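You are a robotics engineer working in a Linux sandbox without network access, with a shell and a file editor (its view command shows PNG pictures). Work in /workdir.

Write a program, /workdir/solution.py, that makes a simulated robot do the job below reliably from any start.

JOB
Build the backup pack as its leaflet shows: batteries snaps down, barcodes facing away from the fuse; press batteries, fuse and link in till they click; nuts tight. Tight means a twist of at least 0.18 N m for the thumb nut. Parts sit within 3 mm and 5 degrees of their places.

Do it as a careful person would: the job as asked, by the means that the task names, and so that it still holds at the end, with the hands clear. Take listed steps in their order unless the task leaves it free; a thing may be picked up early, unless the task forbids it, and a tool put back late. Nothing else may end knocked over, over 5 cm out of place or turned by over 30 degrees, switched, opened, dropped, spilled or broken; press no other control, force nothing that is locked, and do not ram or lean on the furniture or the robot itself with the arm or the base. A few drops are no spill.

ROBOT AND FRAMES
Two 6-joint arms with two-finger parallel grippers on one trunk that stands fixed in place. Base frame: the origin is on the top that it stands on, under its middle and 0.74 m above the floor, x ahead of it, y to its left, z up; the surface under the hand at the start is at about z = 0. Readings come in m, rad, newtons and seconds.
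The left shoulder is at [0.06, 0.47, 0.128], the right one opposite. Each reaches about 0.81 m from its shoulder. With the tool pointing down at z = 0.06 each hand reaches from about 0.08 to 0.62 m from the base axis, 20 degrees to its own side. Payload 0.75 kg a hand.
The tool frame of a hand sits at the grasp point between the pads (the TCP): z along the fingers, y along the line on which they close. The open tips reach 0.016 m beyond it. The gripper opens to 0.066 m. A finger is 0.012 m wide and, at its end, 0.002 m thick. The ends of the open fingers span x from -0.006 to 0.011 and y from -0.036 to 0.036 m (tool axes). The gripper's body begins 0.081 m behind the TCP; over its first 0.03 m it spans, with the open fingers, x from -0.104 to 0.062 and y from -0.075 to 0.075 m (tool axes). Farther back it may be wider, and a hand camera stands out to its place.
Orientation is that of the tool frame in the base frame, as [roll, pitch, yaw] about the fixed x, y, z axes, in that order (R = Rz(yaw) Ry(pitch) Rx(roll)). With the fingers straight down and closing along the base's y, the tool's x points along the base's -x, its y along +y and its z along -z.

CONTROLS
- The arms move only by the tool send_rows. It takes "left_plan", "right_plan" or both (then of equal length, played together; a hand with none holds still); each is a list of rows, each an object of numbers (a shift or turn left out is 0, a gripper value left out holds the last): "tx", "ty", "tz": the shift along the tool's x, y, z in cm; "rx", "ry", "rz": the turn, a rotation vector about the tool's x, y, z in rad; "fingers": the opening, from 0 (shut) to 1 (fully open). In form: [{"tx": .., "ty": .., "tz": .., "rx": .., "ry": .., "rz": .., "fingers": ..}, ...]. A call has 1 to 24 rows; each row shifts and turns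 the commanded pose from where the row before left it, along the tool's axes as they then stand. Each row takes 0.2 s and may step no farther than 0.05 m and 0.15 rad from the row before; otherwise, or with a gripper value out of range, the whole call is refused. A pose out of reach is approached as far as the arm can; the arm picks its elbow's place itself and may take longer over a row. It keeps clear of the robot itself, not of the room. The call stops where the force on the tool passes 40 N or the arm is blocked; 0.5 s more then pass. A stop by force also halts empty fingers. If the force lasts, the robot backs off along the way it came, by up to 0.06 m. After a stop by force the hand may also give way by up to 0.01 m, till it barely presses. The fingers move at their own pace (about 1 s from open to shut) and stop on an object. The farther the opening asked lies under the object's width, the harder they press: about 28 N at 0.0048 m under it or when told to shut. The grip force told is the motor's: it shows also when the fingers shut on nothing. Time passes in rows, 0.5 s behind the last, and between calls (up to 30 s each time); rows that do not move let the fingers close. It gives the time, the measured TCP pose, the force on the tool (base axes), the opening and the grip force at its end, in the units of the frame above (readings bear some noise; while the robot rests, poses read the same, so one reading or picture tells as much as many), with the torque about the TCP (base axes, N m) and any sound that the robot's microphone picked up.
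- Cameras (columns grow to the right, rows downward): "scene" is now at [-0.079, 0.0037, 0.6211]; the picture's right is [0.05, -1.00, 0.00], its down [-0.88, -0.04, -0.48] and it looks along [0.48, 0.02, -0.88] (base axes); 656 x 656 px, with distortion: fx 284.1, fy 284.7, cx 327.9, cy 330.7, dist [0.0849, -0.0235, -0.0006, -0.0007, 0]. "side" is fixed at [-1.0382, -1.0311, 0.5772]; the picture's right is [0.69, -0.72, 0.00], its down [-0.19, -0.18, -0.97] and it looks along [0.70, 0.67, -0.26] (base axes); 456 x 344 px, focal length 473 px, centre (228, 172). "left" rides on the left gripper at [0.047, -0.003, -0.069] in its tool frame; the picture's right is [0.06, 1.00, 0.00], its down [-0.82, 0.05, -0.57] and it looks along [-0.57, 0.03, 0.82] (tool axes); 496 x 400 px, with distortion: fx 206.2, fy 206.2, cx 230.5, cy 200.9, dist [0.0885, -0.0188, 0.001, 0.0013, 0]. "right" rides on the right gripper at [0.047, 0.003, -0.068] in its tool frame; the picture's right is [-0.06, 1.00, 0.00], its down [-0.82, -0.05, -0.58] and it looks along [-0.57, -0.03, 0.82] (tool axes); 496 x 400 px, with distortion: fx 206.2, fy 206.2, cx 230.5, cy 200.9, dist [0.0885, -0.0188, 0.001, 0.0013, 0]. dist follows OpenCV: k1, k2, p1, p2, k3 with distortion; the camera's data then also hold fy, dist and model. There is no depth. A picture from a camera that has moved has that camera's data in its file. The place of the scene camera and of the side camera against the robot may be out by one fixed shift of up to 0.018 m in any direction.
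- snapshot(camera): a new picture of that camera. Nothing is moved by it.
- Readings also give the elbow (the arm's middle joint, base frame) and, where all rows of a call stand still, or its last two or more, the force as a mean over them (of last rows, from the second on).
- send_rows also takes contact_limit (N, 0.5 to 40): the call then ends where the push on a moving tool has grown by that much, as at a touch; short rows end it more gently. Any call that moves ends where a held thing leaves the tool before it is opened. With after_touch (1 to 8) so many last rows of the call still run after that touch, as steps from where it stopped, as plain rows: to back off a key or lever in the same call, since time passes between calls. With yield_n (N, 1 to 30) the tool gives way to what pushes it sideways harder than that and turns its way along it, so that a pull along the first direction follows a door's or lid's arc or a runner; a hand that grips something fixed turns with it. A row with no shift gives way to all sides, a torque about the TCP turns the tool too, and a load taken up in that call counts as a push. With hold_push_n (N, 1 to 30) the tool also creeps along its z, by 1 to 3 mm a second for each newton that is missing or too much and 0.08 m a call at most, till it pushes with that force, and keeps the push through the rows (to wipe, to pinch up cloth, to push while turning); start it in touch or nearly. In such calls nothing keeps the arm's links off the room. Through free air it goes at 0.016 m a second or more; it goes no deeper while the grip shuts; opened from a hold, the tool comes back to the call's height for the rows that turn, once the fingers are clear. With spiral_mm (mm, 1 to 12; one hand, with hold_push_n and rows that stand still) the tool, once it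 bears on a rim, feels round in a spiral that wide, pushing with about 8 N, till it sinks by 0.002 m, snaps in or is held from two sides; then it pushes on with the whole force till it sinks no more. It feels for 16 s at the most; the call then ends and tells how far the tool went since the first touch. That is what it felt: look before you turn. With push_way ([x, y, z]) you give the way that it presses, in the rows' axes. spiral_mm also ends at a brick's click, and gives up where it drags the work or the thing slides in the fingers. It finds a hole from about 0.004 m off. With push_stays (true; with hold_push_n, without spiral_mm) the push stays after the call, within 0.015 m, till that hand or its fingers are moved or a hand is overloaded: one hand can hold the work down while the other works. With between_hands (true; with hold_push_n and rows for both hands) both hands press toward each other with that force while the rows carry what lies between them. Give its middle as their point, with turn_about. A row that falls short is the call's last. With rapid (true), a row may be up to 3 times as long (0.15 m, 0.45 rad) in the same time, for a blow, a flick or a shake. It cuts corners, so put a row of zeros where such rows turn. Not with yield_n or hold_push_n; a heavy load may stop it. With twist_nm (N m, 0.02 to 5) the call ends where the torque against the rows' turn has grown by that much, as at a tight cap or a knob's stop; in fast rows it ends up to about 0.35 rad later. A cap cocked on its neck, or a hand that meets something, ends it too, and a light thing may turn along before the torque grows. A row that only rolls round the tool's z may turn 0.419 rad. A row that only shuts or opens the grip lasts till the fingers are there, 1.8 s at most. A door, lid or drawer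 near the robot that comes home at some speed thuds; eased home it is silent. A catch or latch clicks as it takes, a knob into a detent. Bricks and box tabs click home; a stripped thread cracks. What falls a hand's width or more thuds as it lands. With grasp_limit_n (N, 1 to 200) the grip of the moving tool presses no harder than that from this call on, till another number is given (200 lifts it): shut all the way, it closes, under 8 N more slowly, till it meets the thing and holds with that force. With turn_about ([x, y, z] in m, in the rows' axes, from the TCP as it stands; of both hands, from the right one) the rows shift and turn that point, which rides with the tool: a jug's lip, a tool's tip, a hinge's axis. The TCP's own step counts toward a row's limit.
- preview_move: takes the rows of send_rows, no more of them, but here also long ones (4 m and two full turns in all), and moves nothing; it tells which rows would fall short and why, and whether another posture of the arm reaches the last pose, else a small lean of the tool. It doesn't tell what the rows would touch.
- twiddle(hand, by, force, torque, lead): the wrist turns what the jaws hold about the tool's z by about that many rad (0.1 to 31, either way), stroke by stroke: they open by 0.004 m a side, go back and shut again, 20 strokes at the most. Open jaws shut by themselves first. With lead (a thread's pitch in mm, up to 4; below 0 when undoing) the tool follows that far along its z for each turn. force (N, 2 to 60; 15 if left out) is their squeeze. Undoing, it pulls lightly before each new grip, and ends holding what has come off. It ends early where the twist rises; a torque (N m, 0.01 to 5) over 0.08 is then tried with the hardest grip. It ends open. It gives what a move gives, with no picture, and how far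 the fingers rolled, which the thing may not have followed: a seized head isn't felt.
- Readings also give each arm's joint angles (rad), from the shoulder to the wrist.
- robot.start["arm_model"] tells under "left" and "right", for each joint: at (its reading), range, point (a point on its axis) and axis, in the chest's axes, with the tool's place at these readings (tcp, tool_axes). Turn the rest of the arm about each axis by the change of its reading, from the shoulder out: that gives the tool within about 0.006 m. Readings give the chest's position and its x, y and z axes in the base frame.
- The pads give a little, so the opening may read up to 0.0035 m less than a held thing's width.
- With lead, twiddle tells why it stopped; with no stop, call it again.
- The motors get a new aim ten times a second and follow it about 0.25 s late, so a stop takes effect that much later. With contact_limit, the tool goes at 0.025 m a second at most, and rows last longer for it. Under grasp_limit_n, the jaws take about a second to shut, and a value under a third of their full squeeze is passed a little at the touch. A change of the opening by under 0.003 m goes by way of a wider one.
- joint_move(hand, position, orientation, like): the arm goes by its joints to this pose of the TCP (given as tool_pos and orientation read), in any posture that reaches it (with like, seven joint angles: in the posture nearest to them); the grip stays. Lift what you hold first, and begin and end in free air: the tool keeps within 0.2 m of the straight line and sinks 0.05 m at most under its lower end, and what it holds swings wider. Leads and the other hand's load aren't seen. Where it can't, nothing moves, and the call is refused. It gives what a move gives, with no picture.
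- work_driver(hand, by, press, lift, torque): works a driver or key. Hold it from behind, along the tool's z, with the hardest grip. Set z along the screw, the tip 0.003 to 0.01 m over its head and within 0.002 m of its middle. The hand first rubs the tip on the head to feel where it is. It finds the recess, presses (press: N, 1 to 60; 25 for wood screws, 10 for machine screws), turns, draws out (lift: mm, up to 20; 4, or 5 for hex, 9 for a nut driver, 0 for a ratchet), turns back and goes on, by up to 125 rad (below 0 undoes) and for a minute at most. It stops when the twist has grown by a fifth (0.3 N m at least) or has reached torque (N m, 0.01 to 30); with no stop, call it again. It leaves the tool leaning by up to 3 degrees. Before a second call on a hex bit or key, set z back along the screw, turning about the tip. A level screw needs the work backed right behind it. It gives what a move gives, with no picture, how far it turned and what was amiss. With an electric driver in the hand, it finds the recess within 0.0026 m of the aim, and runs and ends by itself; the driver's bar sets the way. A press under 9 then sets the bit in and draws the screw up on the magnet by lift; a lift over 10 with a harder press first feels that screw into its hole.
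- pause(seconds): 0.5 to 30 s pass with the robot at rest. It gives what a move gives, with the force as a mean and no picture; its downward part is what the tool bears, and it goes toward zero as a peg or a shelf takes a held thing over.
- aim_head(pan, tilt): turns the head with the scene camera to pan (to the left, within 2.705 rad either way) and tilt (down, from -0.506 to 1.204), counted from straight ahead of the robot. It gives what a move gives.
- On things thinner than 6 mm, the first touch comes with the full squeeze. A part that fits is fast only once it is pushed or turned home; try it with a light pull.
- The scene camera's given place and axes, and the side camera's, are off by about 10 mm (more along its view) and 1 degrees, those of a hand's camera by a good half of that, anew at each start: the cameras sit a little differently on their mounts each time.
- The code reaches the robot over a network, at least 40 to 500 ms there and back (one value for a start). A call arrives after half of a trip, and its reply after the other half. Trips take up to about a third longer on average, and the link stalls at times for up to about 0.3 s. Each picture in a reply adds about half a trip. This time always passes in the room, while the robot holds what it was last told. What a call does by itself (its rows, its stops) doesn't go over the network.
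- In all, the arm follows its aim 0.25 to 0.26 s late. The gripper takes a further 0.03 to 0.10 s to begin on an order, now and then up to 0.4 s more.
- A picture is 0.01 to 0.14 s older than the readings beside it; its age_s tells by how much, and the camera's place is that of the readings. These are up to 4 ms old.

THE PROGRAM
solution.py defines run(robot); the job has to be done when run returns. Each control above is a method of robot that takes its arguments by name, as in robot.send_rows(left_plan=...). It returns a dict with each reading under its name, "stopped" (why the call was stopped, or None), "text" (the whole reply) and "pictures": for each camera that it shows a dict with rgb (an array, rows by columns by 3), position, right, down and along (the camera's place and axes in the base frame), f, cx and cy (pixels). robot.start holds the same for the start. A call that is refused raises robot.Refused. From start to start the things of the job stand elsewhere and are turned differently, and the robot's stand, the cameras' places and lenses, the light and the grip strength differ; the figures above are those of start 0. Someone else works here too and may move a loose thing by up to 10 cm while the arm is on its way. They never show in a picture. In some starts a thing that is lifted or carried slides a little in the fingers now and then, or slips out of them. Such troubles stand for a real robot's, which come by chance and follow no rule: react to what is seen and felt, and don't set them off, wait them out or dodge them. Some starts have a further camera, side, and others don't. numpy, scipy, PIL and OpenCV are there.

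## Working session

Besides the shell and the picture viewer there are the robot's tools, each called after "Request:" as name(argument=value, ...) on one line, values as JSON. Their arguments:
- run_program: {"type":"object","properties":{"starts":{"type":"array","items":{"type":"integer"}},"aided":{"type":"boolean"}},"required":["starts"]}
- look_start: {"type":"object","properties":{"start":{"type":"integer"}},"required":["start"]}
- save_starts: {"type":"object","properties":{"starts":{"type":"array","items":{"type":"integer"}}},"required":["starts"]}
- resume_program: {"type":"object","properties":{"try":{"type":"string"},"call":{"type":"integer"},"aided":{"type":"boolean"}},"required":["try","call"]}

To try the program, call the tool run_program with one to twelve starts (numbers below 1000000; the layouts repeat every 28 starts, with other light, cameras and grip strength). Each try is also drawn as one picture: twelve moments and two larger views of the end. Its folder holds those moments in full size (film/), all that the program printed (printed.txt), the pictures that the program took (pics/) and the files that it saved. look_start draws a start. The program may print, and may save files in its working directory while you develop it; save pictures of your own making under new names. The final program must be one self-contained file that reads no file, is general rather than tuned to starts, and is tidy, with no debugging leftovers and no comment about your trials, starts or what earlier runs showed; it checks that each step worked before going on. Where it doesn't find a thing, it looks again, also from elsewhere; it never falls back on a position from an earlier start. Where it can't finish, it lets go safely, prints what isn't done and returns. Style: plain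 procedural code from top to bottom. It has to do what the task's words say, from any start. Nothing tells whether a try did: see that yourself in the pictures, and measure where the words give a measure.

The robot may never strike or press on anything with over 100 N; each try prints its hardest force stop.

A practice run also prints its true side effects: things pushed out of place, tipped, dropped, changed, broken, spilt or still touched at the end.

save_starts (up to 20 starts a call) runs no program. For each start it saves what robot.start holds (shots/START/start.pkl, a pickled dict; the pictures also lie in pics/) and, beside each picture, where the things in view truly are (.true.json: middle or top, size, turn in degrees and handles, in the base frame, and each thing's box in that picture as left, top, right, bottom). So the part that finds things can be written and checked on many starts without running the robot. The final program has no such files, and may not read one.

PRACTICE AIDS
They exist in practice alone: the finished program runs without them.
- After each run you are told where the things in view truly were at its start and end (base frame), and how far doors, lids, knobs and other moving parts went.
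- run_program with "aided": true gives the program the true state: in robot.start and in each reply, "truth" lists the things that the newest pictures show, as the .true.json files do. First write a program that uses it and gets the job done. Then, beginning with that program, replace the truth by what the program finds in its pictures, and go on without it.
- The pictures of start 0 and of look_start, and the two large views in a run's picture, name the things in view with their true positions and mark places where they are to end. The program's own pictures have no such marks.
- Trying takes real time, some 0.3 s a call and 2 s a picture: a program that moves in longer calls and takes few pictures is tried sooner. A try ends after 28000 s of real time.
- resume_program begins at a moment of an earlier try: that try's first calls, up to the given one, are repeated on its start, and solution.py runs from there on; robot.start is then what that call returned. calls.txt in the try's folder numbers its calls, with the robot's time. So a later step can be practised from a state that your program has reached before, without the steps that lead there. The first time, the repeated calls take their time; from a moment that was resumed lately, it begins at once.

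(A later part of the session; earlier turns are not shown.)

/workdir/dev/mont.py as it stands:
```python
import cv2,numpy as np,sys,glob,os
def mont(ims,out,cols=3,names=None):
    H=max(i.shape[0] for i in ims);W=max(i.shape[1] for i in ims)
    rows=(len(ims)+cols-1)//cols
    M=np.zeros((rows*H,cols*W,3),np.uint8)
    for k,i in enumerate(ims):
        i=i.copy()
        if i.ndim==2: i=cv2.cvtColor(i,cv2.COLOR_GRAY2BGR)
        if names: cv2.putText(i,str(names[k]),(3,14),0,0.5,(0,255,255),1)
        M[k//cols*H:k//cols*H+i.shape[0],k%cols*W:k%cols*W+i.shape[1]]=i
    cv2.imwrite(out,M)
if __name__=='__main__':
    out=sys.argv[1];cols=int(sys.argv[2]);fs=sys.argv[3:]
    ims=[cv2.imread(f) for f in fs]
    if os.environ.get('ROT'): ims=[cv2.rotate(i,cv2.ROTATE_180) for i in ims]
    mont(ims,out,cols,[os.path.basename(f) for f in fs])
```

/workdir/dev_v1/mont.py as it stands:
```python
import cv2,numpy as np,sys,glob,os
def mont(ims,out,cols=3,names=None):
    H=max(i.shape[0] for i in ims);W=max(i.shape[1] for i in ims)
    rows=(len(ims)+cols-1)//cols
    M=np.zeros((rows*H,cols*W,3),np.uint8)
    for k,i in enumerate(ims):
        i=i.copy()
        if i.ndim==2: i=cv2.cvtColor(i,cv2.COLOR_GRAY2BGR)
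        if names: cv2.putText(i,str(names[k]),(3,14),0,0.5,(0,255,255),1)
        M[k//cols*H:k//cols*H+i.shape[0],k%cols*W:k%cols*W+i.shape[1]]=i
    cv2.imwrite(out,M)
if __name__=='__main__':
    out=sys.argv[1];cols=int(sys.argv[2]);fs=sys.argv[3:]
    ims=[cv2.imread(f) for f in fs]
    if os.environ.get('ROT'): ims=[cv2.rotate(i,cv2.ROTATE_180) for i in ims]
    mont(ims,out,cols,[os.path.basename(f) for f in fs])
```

View /workdir/tmp/m.png

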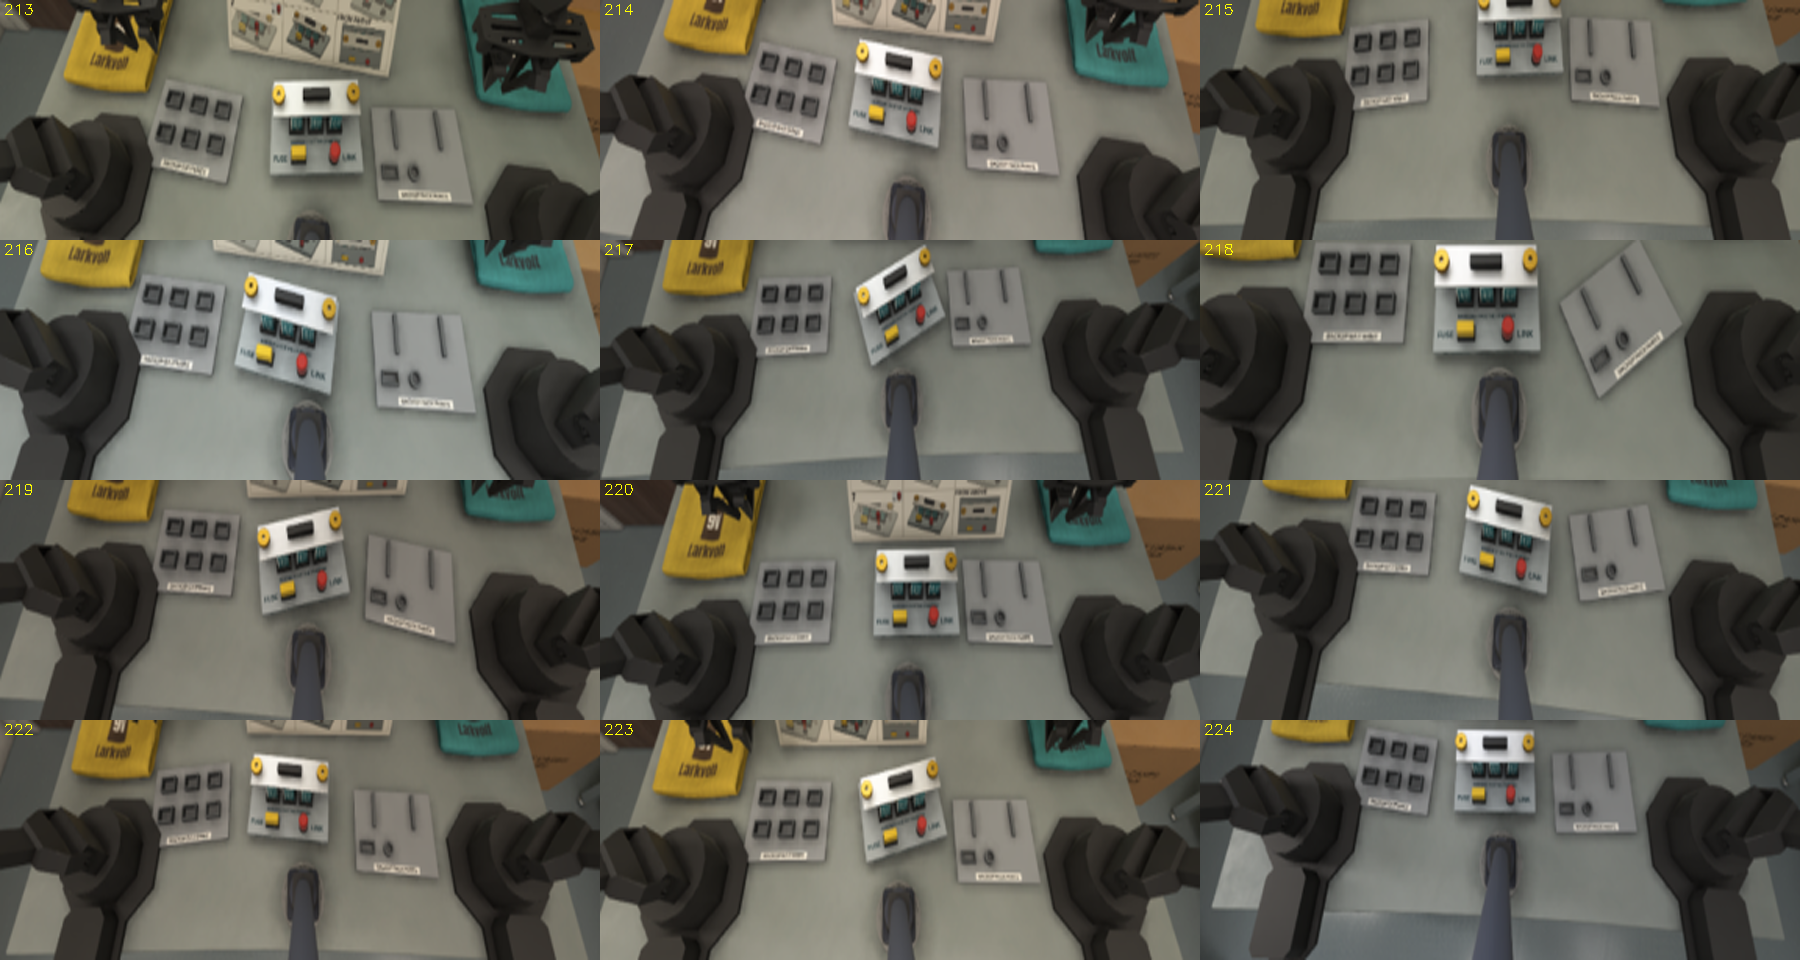

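```bash
cd /workdir; ls runs/044_start214/pics | grep png | tr '\n' ' '; echo; cat runs/044_start214/printed.txt; ls runs/044_start214; cat dev/ends.py
```

```text
000_left.png 000_right.png 000_scene.png 000_side.png 008_scene.png 010_left.png 013_left.png 015_right.png 017_right.png 020_right.png 022_right.png 025_right.png 029_left.png 031_left.png 034_left.png 038_left.png 040_left.png 049_left.png 059_left.png 063_left.png 067_left.png 069_left.png 077_left.png 085_left.png 088_left.png 090_left.png 097_left.png 107_left.png 109_left.png 116_left.png 127_left.png 130_left.png 132_left.png 139_left.png 141_left.png 149_left.png 151_left.png 158_left.png 165_left.png 168_left.png 170_left.png 177_left.png 185_left.png 189_right.png 195_right.png 203_right.png 206_right.png 208_right.png 214_right.png 232_right.png 278_right.png 293_right.png 295_right.png 298_right.png 305_right.png 307_right.png 317_left.png 325_left.png 327_left.png 345_left.png 392_left.png 406_left.png 409_right.png 412_right.png 418_right.png 420_right.png 428_right.png 430_right.png 437_right.png 447_right.png 
The backup pack is built.
calls.txt
film
film.png
pics
printed.txt
solution.py
import sys,glob,cv2,numpy as np
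from mont import mont
ims=[];names=[]
for d in sorted(glob.glob('/workdir/runs/%03d_start*'%int(sys.argv[1]))):
    i=cv2.imread(sorted(glob.glob(d+'/film/*.png'))[-1]); h,w=i.shape[:2]
    c=i[int(h*0.44):int(h*0.68),int(w*0.2):int(w*0.8)]
    ims.append(cv2.resize(c,(600,240),interpolation=cv2.INTER_CUBIC)); names.append(d.split('start')[1])
mont(ims,'/workdir/tmp/m.png',3,names)
```

```bash
cd /workdir; ROT=1 python3 dev/mont.py tmp/m.png 3 runs/044_start214/pics/165_left.png runs/044_start214/pics/177_left.png runs/044_start214/pics/185_left.png runs/044_start214/pics/189_right.png runs/044_start214/pics/195_right.png runs/044_start214/pics/203_right.png
```

```text
(no output)
```

View /workdir/tmp/m.png

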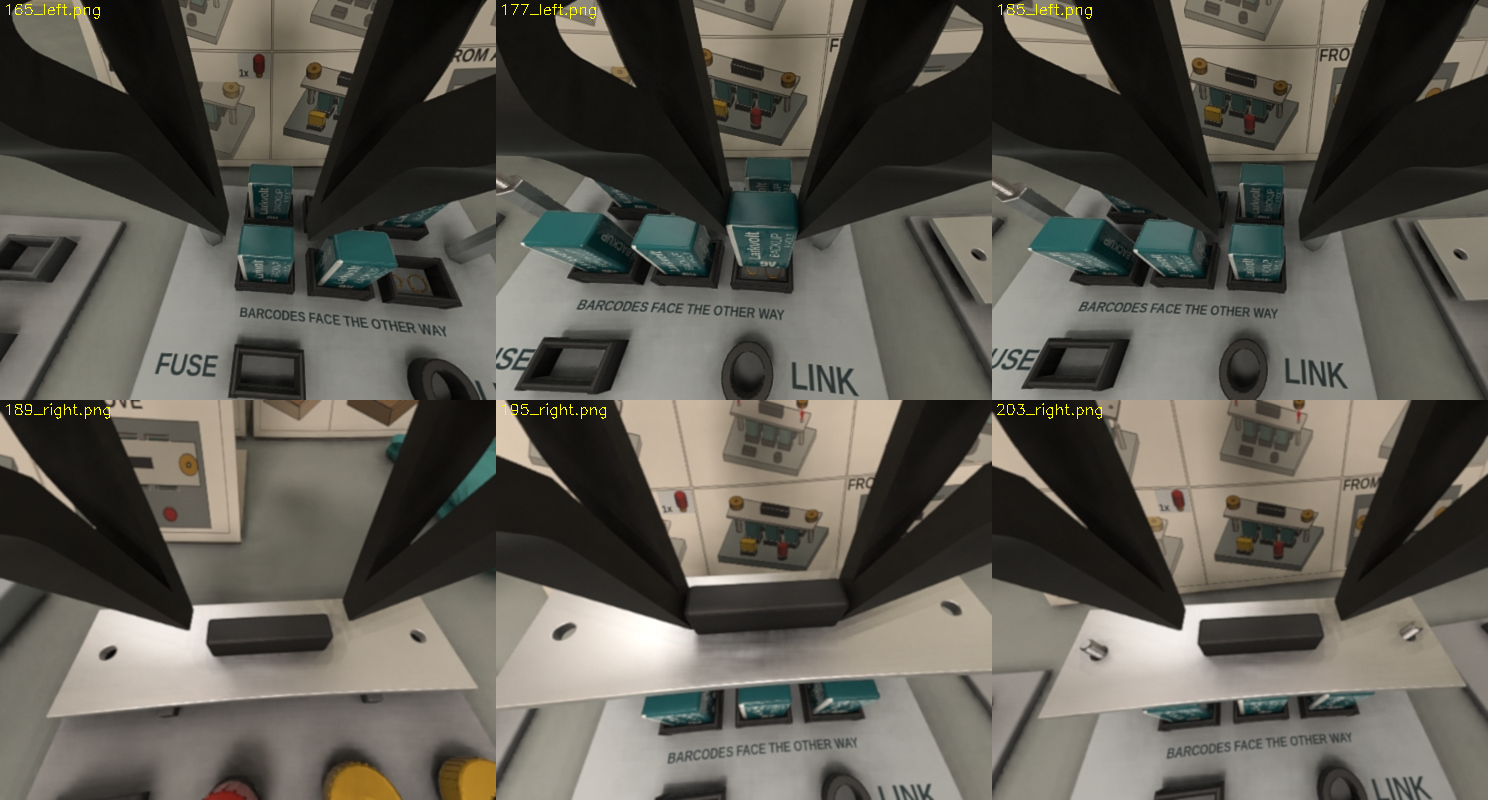

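Request:
run_program(starts=[225,226,227])

```text
start 225: the program ran to its end; ended at 700 s after 409 calls; force stops 0; side effects: none; picture: runs/045_start225/film.png
truly, at the start (base frame, m): backup pack base middle [0.184, -0.003, 0.043], turned -77.0 degrees; clamp plate middle [0.175, -0.241, 0.028], turned -81.0 degrees; backup battery middle [0.195, 0.35, 0.032], turned -90.0 degrees; backup battery middle [0.195, 0.29, 0.032], turned 90.0 degrees; backup battery middle [0.195, 0.23, 0.032], turned -90.0 degrees; backup battery middle [0.14, 0.35, 0.032], turned 90.0 degrees; backup battery middle [0.14, 0.29, 0.032], turned -90.0 degrees; backup battery middle [0.14, 0.23, 0.032], turned -90.0 degrees; thumb nut middle [0.116, -0.281, 0.016], turned 99.0 degrees; thumb nut middle [0.123, -0.327, 0.016], turned 99.0 degrees; fuse carrier middle [0.1, -0.182, 0.025], turned -81.0 degrees; link plug middle [0.108, -0.233, 0.027], turned 99.0 degrees; backup pack leaflet middle [0.402, 0.011, 0.133], turned -89.0 degrees; yellow t-shirt middle [0.315, 0.519, 0.011], its own corners (two of the hem, then the upper outer ends) [[0.435, 0.543, 0.013], [0.433, 0.478, 0.009], [0.347, 0.449, 0.009], [0.348, 0.592, 0.011]], the middle of its top edge [0.44, 0.522, 0.008], 27% lying open; vacuum head leaflet middle [0.621, 0.02, 0.133], turned -90.0 degrees; battery board middle [0.16, 0.29, 0.011], turned -90.0 degrees
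truly, at the end (base frame, m): backup pack base middle [0.184, -0.003, 0.043], turned -77.0 degrees; clamp plate middle [0.203, 0.001, 0.081], turned -77.0 degrees; backup battery middle [0.214, 0.049, 0.045], turned -77.0 degrees; backup battery middle [0.224, 0.006, 0.045], turned -77.0 degrees; backup battery middle [0.233, -0.037, 0.045], turned -77.0 degrees; backup battery middle [0.173, 0.04, 0.045], turned -77.0 degrees; backup battery middle [0.183, -0.003, 0.045], turned -78.0 degrees; backup battery middle [0.192, -0.046, 0.045], turned -77.0 degrees; thumb nut middle [0.221, -0.078, 0.082], turned -16.0 degrees; thumb nut middle [0.185, 0.082, 0.082], turned 129.0 degrees; fuse carrier middle [0.127, 0.026, 0.038], turned -77.0 degrees; link plug middle [0.145, -0.052, 0.039], turned 103.0 degrees; battery board middle [0.16, 0.291, 0.011], turned -90.0 degrees; clamp board middle [0.143, -0.246, 0.009], turned -81.0 degrees; yellow t-shirt middle [0.315, 0.519, 0.011], its own corners (two of the hem, then the upper outer ends) [[0.435, 0.543, 0.013], [0.433, 0.478, 0.009], [0.347, 0.449, 0.009], [0.348, 0.592, 0.011]], the middle of its top edge [0.44, 0.522, 0.008], 27% lying open; teal t-shirt middle [0.365, -0.481, 0.011], its own corners (two of the hem, then the upper outer ends) [[0.485, -0.457, 0.013], [0.483, -0.522, 0.009], [0.397, -0.551, 0.009], [0.398, -0.408, 0.011]], the middle of its top edge [0.49, -0.478, 0.008], 28% lying open
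the plate has slipped out of the fingers
The backup pack is built.

start 226: the program ran to its end; ended at 833 s after 471 calls; force stops 0; side effects: none; picture: runs/045_start226/film.png
truly, at the start (base frame, m): backup pack base middle [0.185, 0.026, 0.043], turned -80.0 degrees; clamp plate middle [0.149, -0.248, 0.028], turned -94.0 degrees; backup battery middle [0.196, 0.332, 0.032], turned -96.0 degrees; backup battery middle [0.19, 0.272, 0.032], turned 84.0 degrees; backup battery middle [0.184, 0.213, 0.032], turned -96.0 degrees; backup battery middle [0.141, 0.338, 0.032], turned 84.0 degrees; backup battery middle [0.135, 0.278, 0.032], turned -96.0 degrees; backup battery middle [0.129, 0.218, 0.032], turned -96.0 degrees; thumb nut middle [0.082, -0.273, 0.016], turned 86.0 degrees; thumb nut middle [0.079, -0.32, 0.016], turned 86.0 degrees; fuse carrier middle [0.089, -0.174, 0.025], turned -94.0 degrees; link plug middle [0.086, -0.225, 0.027], turned 86.0 degrees; backup pack leaflet middle [0.401, -0.001, 0.133], turned -92.0 degrees; yellow t-shirt middle [0.315, 0.52, 0.011], its own corners (two of the hem, then the upper outer ends) [[0.435, 0.543, 0.013], [0.433, 0.478, 0.009], [0.347, 0.449, 0.009], [0.348, 0.592, 0.011]], the middle of its top edge [0.44, 0.522, 0.008], 27% lying open; vacuum head leaflet middle [0.621, 0.02, 0.133], turned -90.0 degrees; battery board middle [0.155, 0.276, 0.011], turned -96.0 degrees
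truly, at the end (base frame, m): backup pack base middle [0.185, 0.026, 0.043], turned -80.0 degrees; clamp plate middle [0.204, 0.031, 0.081], turned -80.0 degrees; backup battery middle [0.217, 0.077, 0.045], turned -80.0 degrees; backup battery middle [0.225, 0.033, 0.045], turned -80.0 degrees; backup battery middle [0.233, -0.01, 0.045], turned -80.0 degrees; backup battery middle [0.176, 0.069, 0.045], turned -80.0 degrees; backup battery middle [0.184, 0.026, 0.045], turned -79.0 degrees; backup battery middle [0.191, -0.017, 0.045], turned -79.0 degrees; thumb nut middle [0.219, -0.051, 0.082], turned -17.0 degrees; thumb nut middle [0.19, 0.11, 0.082], turned -147.0 degrees; fuse carrier middle [0.129, 0.057, 0.038], turned -81.0 degrees; link plug middle [0.143, -0.022, 0.04], turned 101.0 degrees; battery board middle [0.155, 0.276, 0.011], turned -96.0 degrees; clamp board middle [0.116, -0.246, 0.009], turned -94.0 degrees; teal t-shirt middle [0.366, -0.48, 0.011], its own corners (two of the hem, then the upper outer ends) [[0.485, -0.457, 0.013], [0.483, -0.522, 0.009], [0.397, -0.551, 0.009], [0.398, -0.408, 0.011]], the middle of its top edge [0.491, -0.478, 0.008], 28% lying open; yellow t-shirt middle [0.315, 0.52, 0.011], its own corners (two of the hem, then the upper outer ends) [[0.435, 0.543, 0.013], [0.433, 0.478, 0.009], [0.347, 0.449, 0.009], [0.348, 0.592, 0.011]], the middle of its top edge [0.44, 0.522, 0.008], 27% lying open
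the battery has slipped out of the fingers
the nut has slipped out of the fingers
The backup pack is built.

start 227: the program ran to its end; ended at 634 s after 385 calls; force stops 0; side effects: none; picture: runs/045_start227/film.png
truly, at the start (base frame, m): backup pack base middle [0.162, 0.003, 0.043], turned -70.0 degrees; clamp plate middle [0.181, -0.246, 0.028], turned -89.0 degrees; backup battery middle [0.195, 0.35, 0.032], turned -90.0 degrees; backup battery middle [0.195, 0.29, 0.032], turned 90.0 degrees; backup battery middle [0.195, 0.23, 0.032], turned -90.0 degrees; backup battery middle [0.14, 0.35, 0.032], turned 90.0 degrees; backup battery middle [0.14, 0.29, 0.032], turned -90.0 degrees; backup battery middle [0.14, 0.23, 0.032], turned -90.0 degrees; thumb nut middle [0.117, -0.276, 0.016], turned 91.0 degrees; thumb nut middle [0.117, -0.323, 0.016], turned 91.0 degrees; fuse carrier middle [0.116, -0.176, 0.025], turned -89.0 degrees; link plug middle [0.116, -0.228, 0.027], turned 91.0 degrees; backup pack leaflet middle [0.394, 0.002, 0.133], turned -88.0 degrees; battery board middle [0.16, 0.29, 0.011], turned -90.0 degrees; yellow t-shirt middle [0.315, 0.519, 0.011], its own corners (two of the hem, then the upper outer ends) [[0.435, 0.543, 0.013], [0.433, 0.478, 0.009], [0.347, 0.449, 0.009], [0.348, 0.592, 0.011]], the middle of its top edge [0.44, 0.522, 0.008], 27% lying open; clamp board middle [0.148, -0.246, 0.009], turned -89.0 degrees
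truly, at the end (base frame, m): backup pack base middle [0.162, 0.003, 0.043], turned -70.0 degrees; clamp plate middle [0.18, 0.01, 0.081], turned -70.0 degrees; backup battery middle [0.186, 0.059, 0.045], turned -70.0 degrees; backup battery middle [0.201, 0.017, 0.045], turned -70.0 degrees; backup battery middle [0.216, -0.024, 0.045], turned -70.0 degrees; backup battery middle [0.146, 0.044, 0.045], turned -69.0 degrees; backup battery middle [0.161, 0.003, 0.045], turned -70.0 degrees; backup battery middle [0.176, -0.039, 0.045], turned -70.0 degrees; thumb nut middle [0.208, -0.067, 0.082], turned -23.0 degrees; thumb nut middle [0.153, 0.087, 0.082], turned -145.0 degrees; fuse carrier middle [0.102, 0.024, 0.038], turned -70.0 degrees; link plug middle [0.129, -0.051, 0.039], turned 110.0 degrees; battery board middle [0.16, 0.291, 0.011], turned -90.0 degrees; clamp board middle [0.148, -0.246, 0.009], turned -89.0 degrees; teal t-shirt middle [0.365, -0.481, 0.011], its own corners (two of the hem, then the upper outer ends) [[0.485, -0.457, 0.013], [0.483, -0.522, 0.009], [0.397, -0.551, 0.009], [0.398, -0.408, 0.011]], the middle of its top edge [0.49, -0.478, 0.008], 28% lying open; yellow t-shirt middle [0.315, 0.519, 0.011], its own corners (two of the hem, then the upper outer ends) [[0.435, 0.543, 0.013], [0.433, 0.478, 0.009], [0.347, 0.449, 0.009], [0.348, 0.592, 0.011]], the middle of its top edge [0.44, 0.522, 0.008], 27% lying open
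The backup pack is built.
```

```bash
cd /workdir; md5sum solution.py; cd dev; python3 ends.py 45; cd ..; for d in runs/042_start* runs/043_start* runs/044_start* runs/045_start*; do echo "$d $(md5sum < $d/solution.py | cut -c1-8): $(tr '\n' '|' < $d/printed.txt)"; done
```

```text
6ed08a8c642b478412fde7fcbbb79277  solution.py
runs/042_start200 6ed08a8c: the nut is not where it was|The backup pack is built.|
runs/043_start201 6ed08a8c: The backup pack is built.|
runs/043_start202 6ed08a8c: The backup pack is built.|
runs/043_start203 6ed08a8c: The backup pack is built.|
runs/043_start204 6ed08a8c: the plate does not go down the studs|The backup pack is built.|
runs/043_start205 6ed08a8c: the plate has slipped out of the fingers|The backup pack is built.|
runs/043_start206 6ed08a8c: the battery has slipped out of the fingers|the battery has slipped out of the fingers|The backup pack is built.|
runs/043_start207 6ed08a8c: The backup pack is built.|
runs/043_start208 6ed08a8c: The backup pack is built.|
runs/043_start209 6ed08a8c: The backup pack is built.|
runs/043_start210 6ed08a8c: The backup pack is built.|
runs/043_start211 6ed08a8c: The backup pack is built.|
runs/043_start212 6ed08a8c: The backup pack is built.|
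runs/044_start213 6ed08a8c: The backup pack is built.|
runs/044_start214 6ed08a8c: The backup pack is built.|
runs/044_start215 6ed08a8c: The backup pack is built.|
runs/044_start216 6ed08a8c: The backup pack is built.|
runs/044_start217 6ed08a8c: the nut has slipped out of the fingers|The backup pack is built.|
runs/044_start218 6ed08a8c: The backup pack is built.|
runs/044_start219 6ed08a8c: The backup pack is built.|
runs/044_start220 6ed08a8c: The backup pack is built.|
runs/044_start221 6ed08a8c: the battery has slipped out of the fingers|the battery has slipped out of the fingers|the battery has caught on the rim of its socket|The backup pack is built.|
runs/044_start222 6ed08a8c: The backup pack is built.|
runs/044_start223 6ed08a8c: The backup pack is built.|
runs/044_start224 6ed08a8c: the battery has caught on the rim of its socket|The backup pack is built.|
runs/045_start225 6ed08a8c: the plate has slipped out of the fingers|The backup pack is built.|
runs/045_start226 6ed08a8c: the battery has slipped out of the fingers|the nut has slipped out of the fingers|The backup pack is built.|
runs/045_start227 6ed08a8c: The backup pack is built.|
```

View /workdir/tmp/m.png

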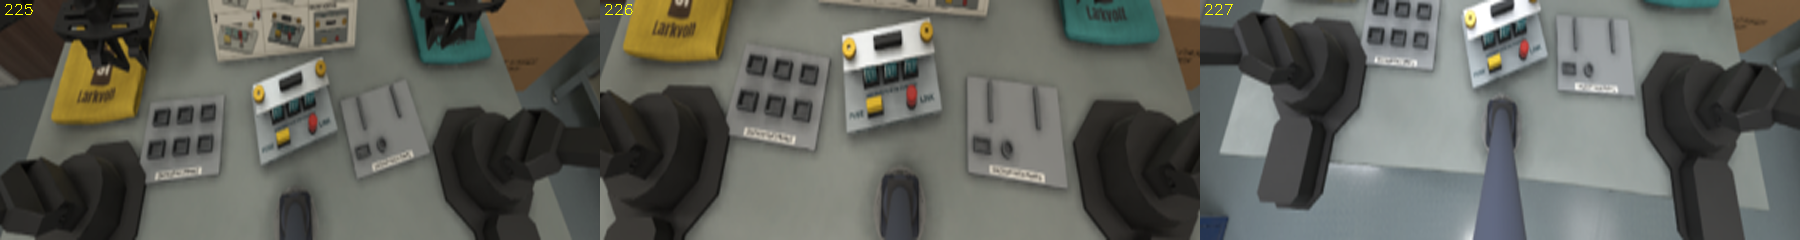

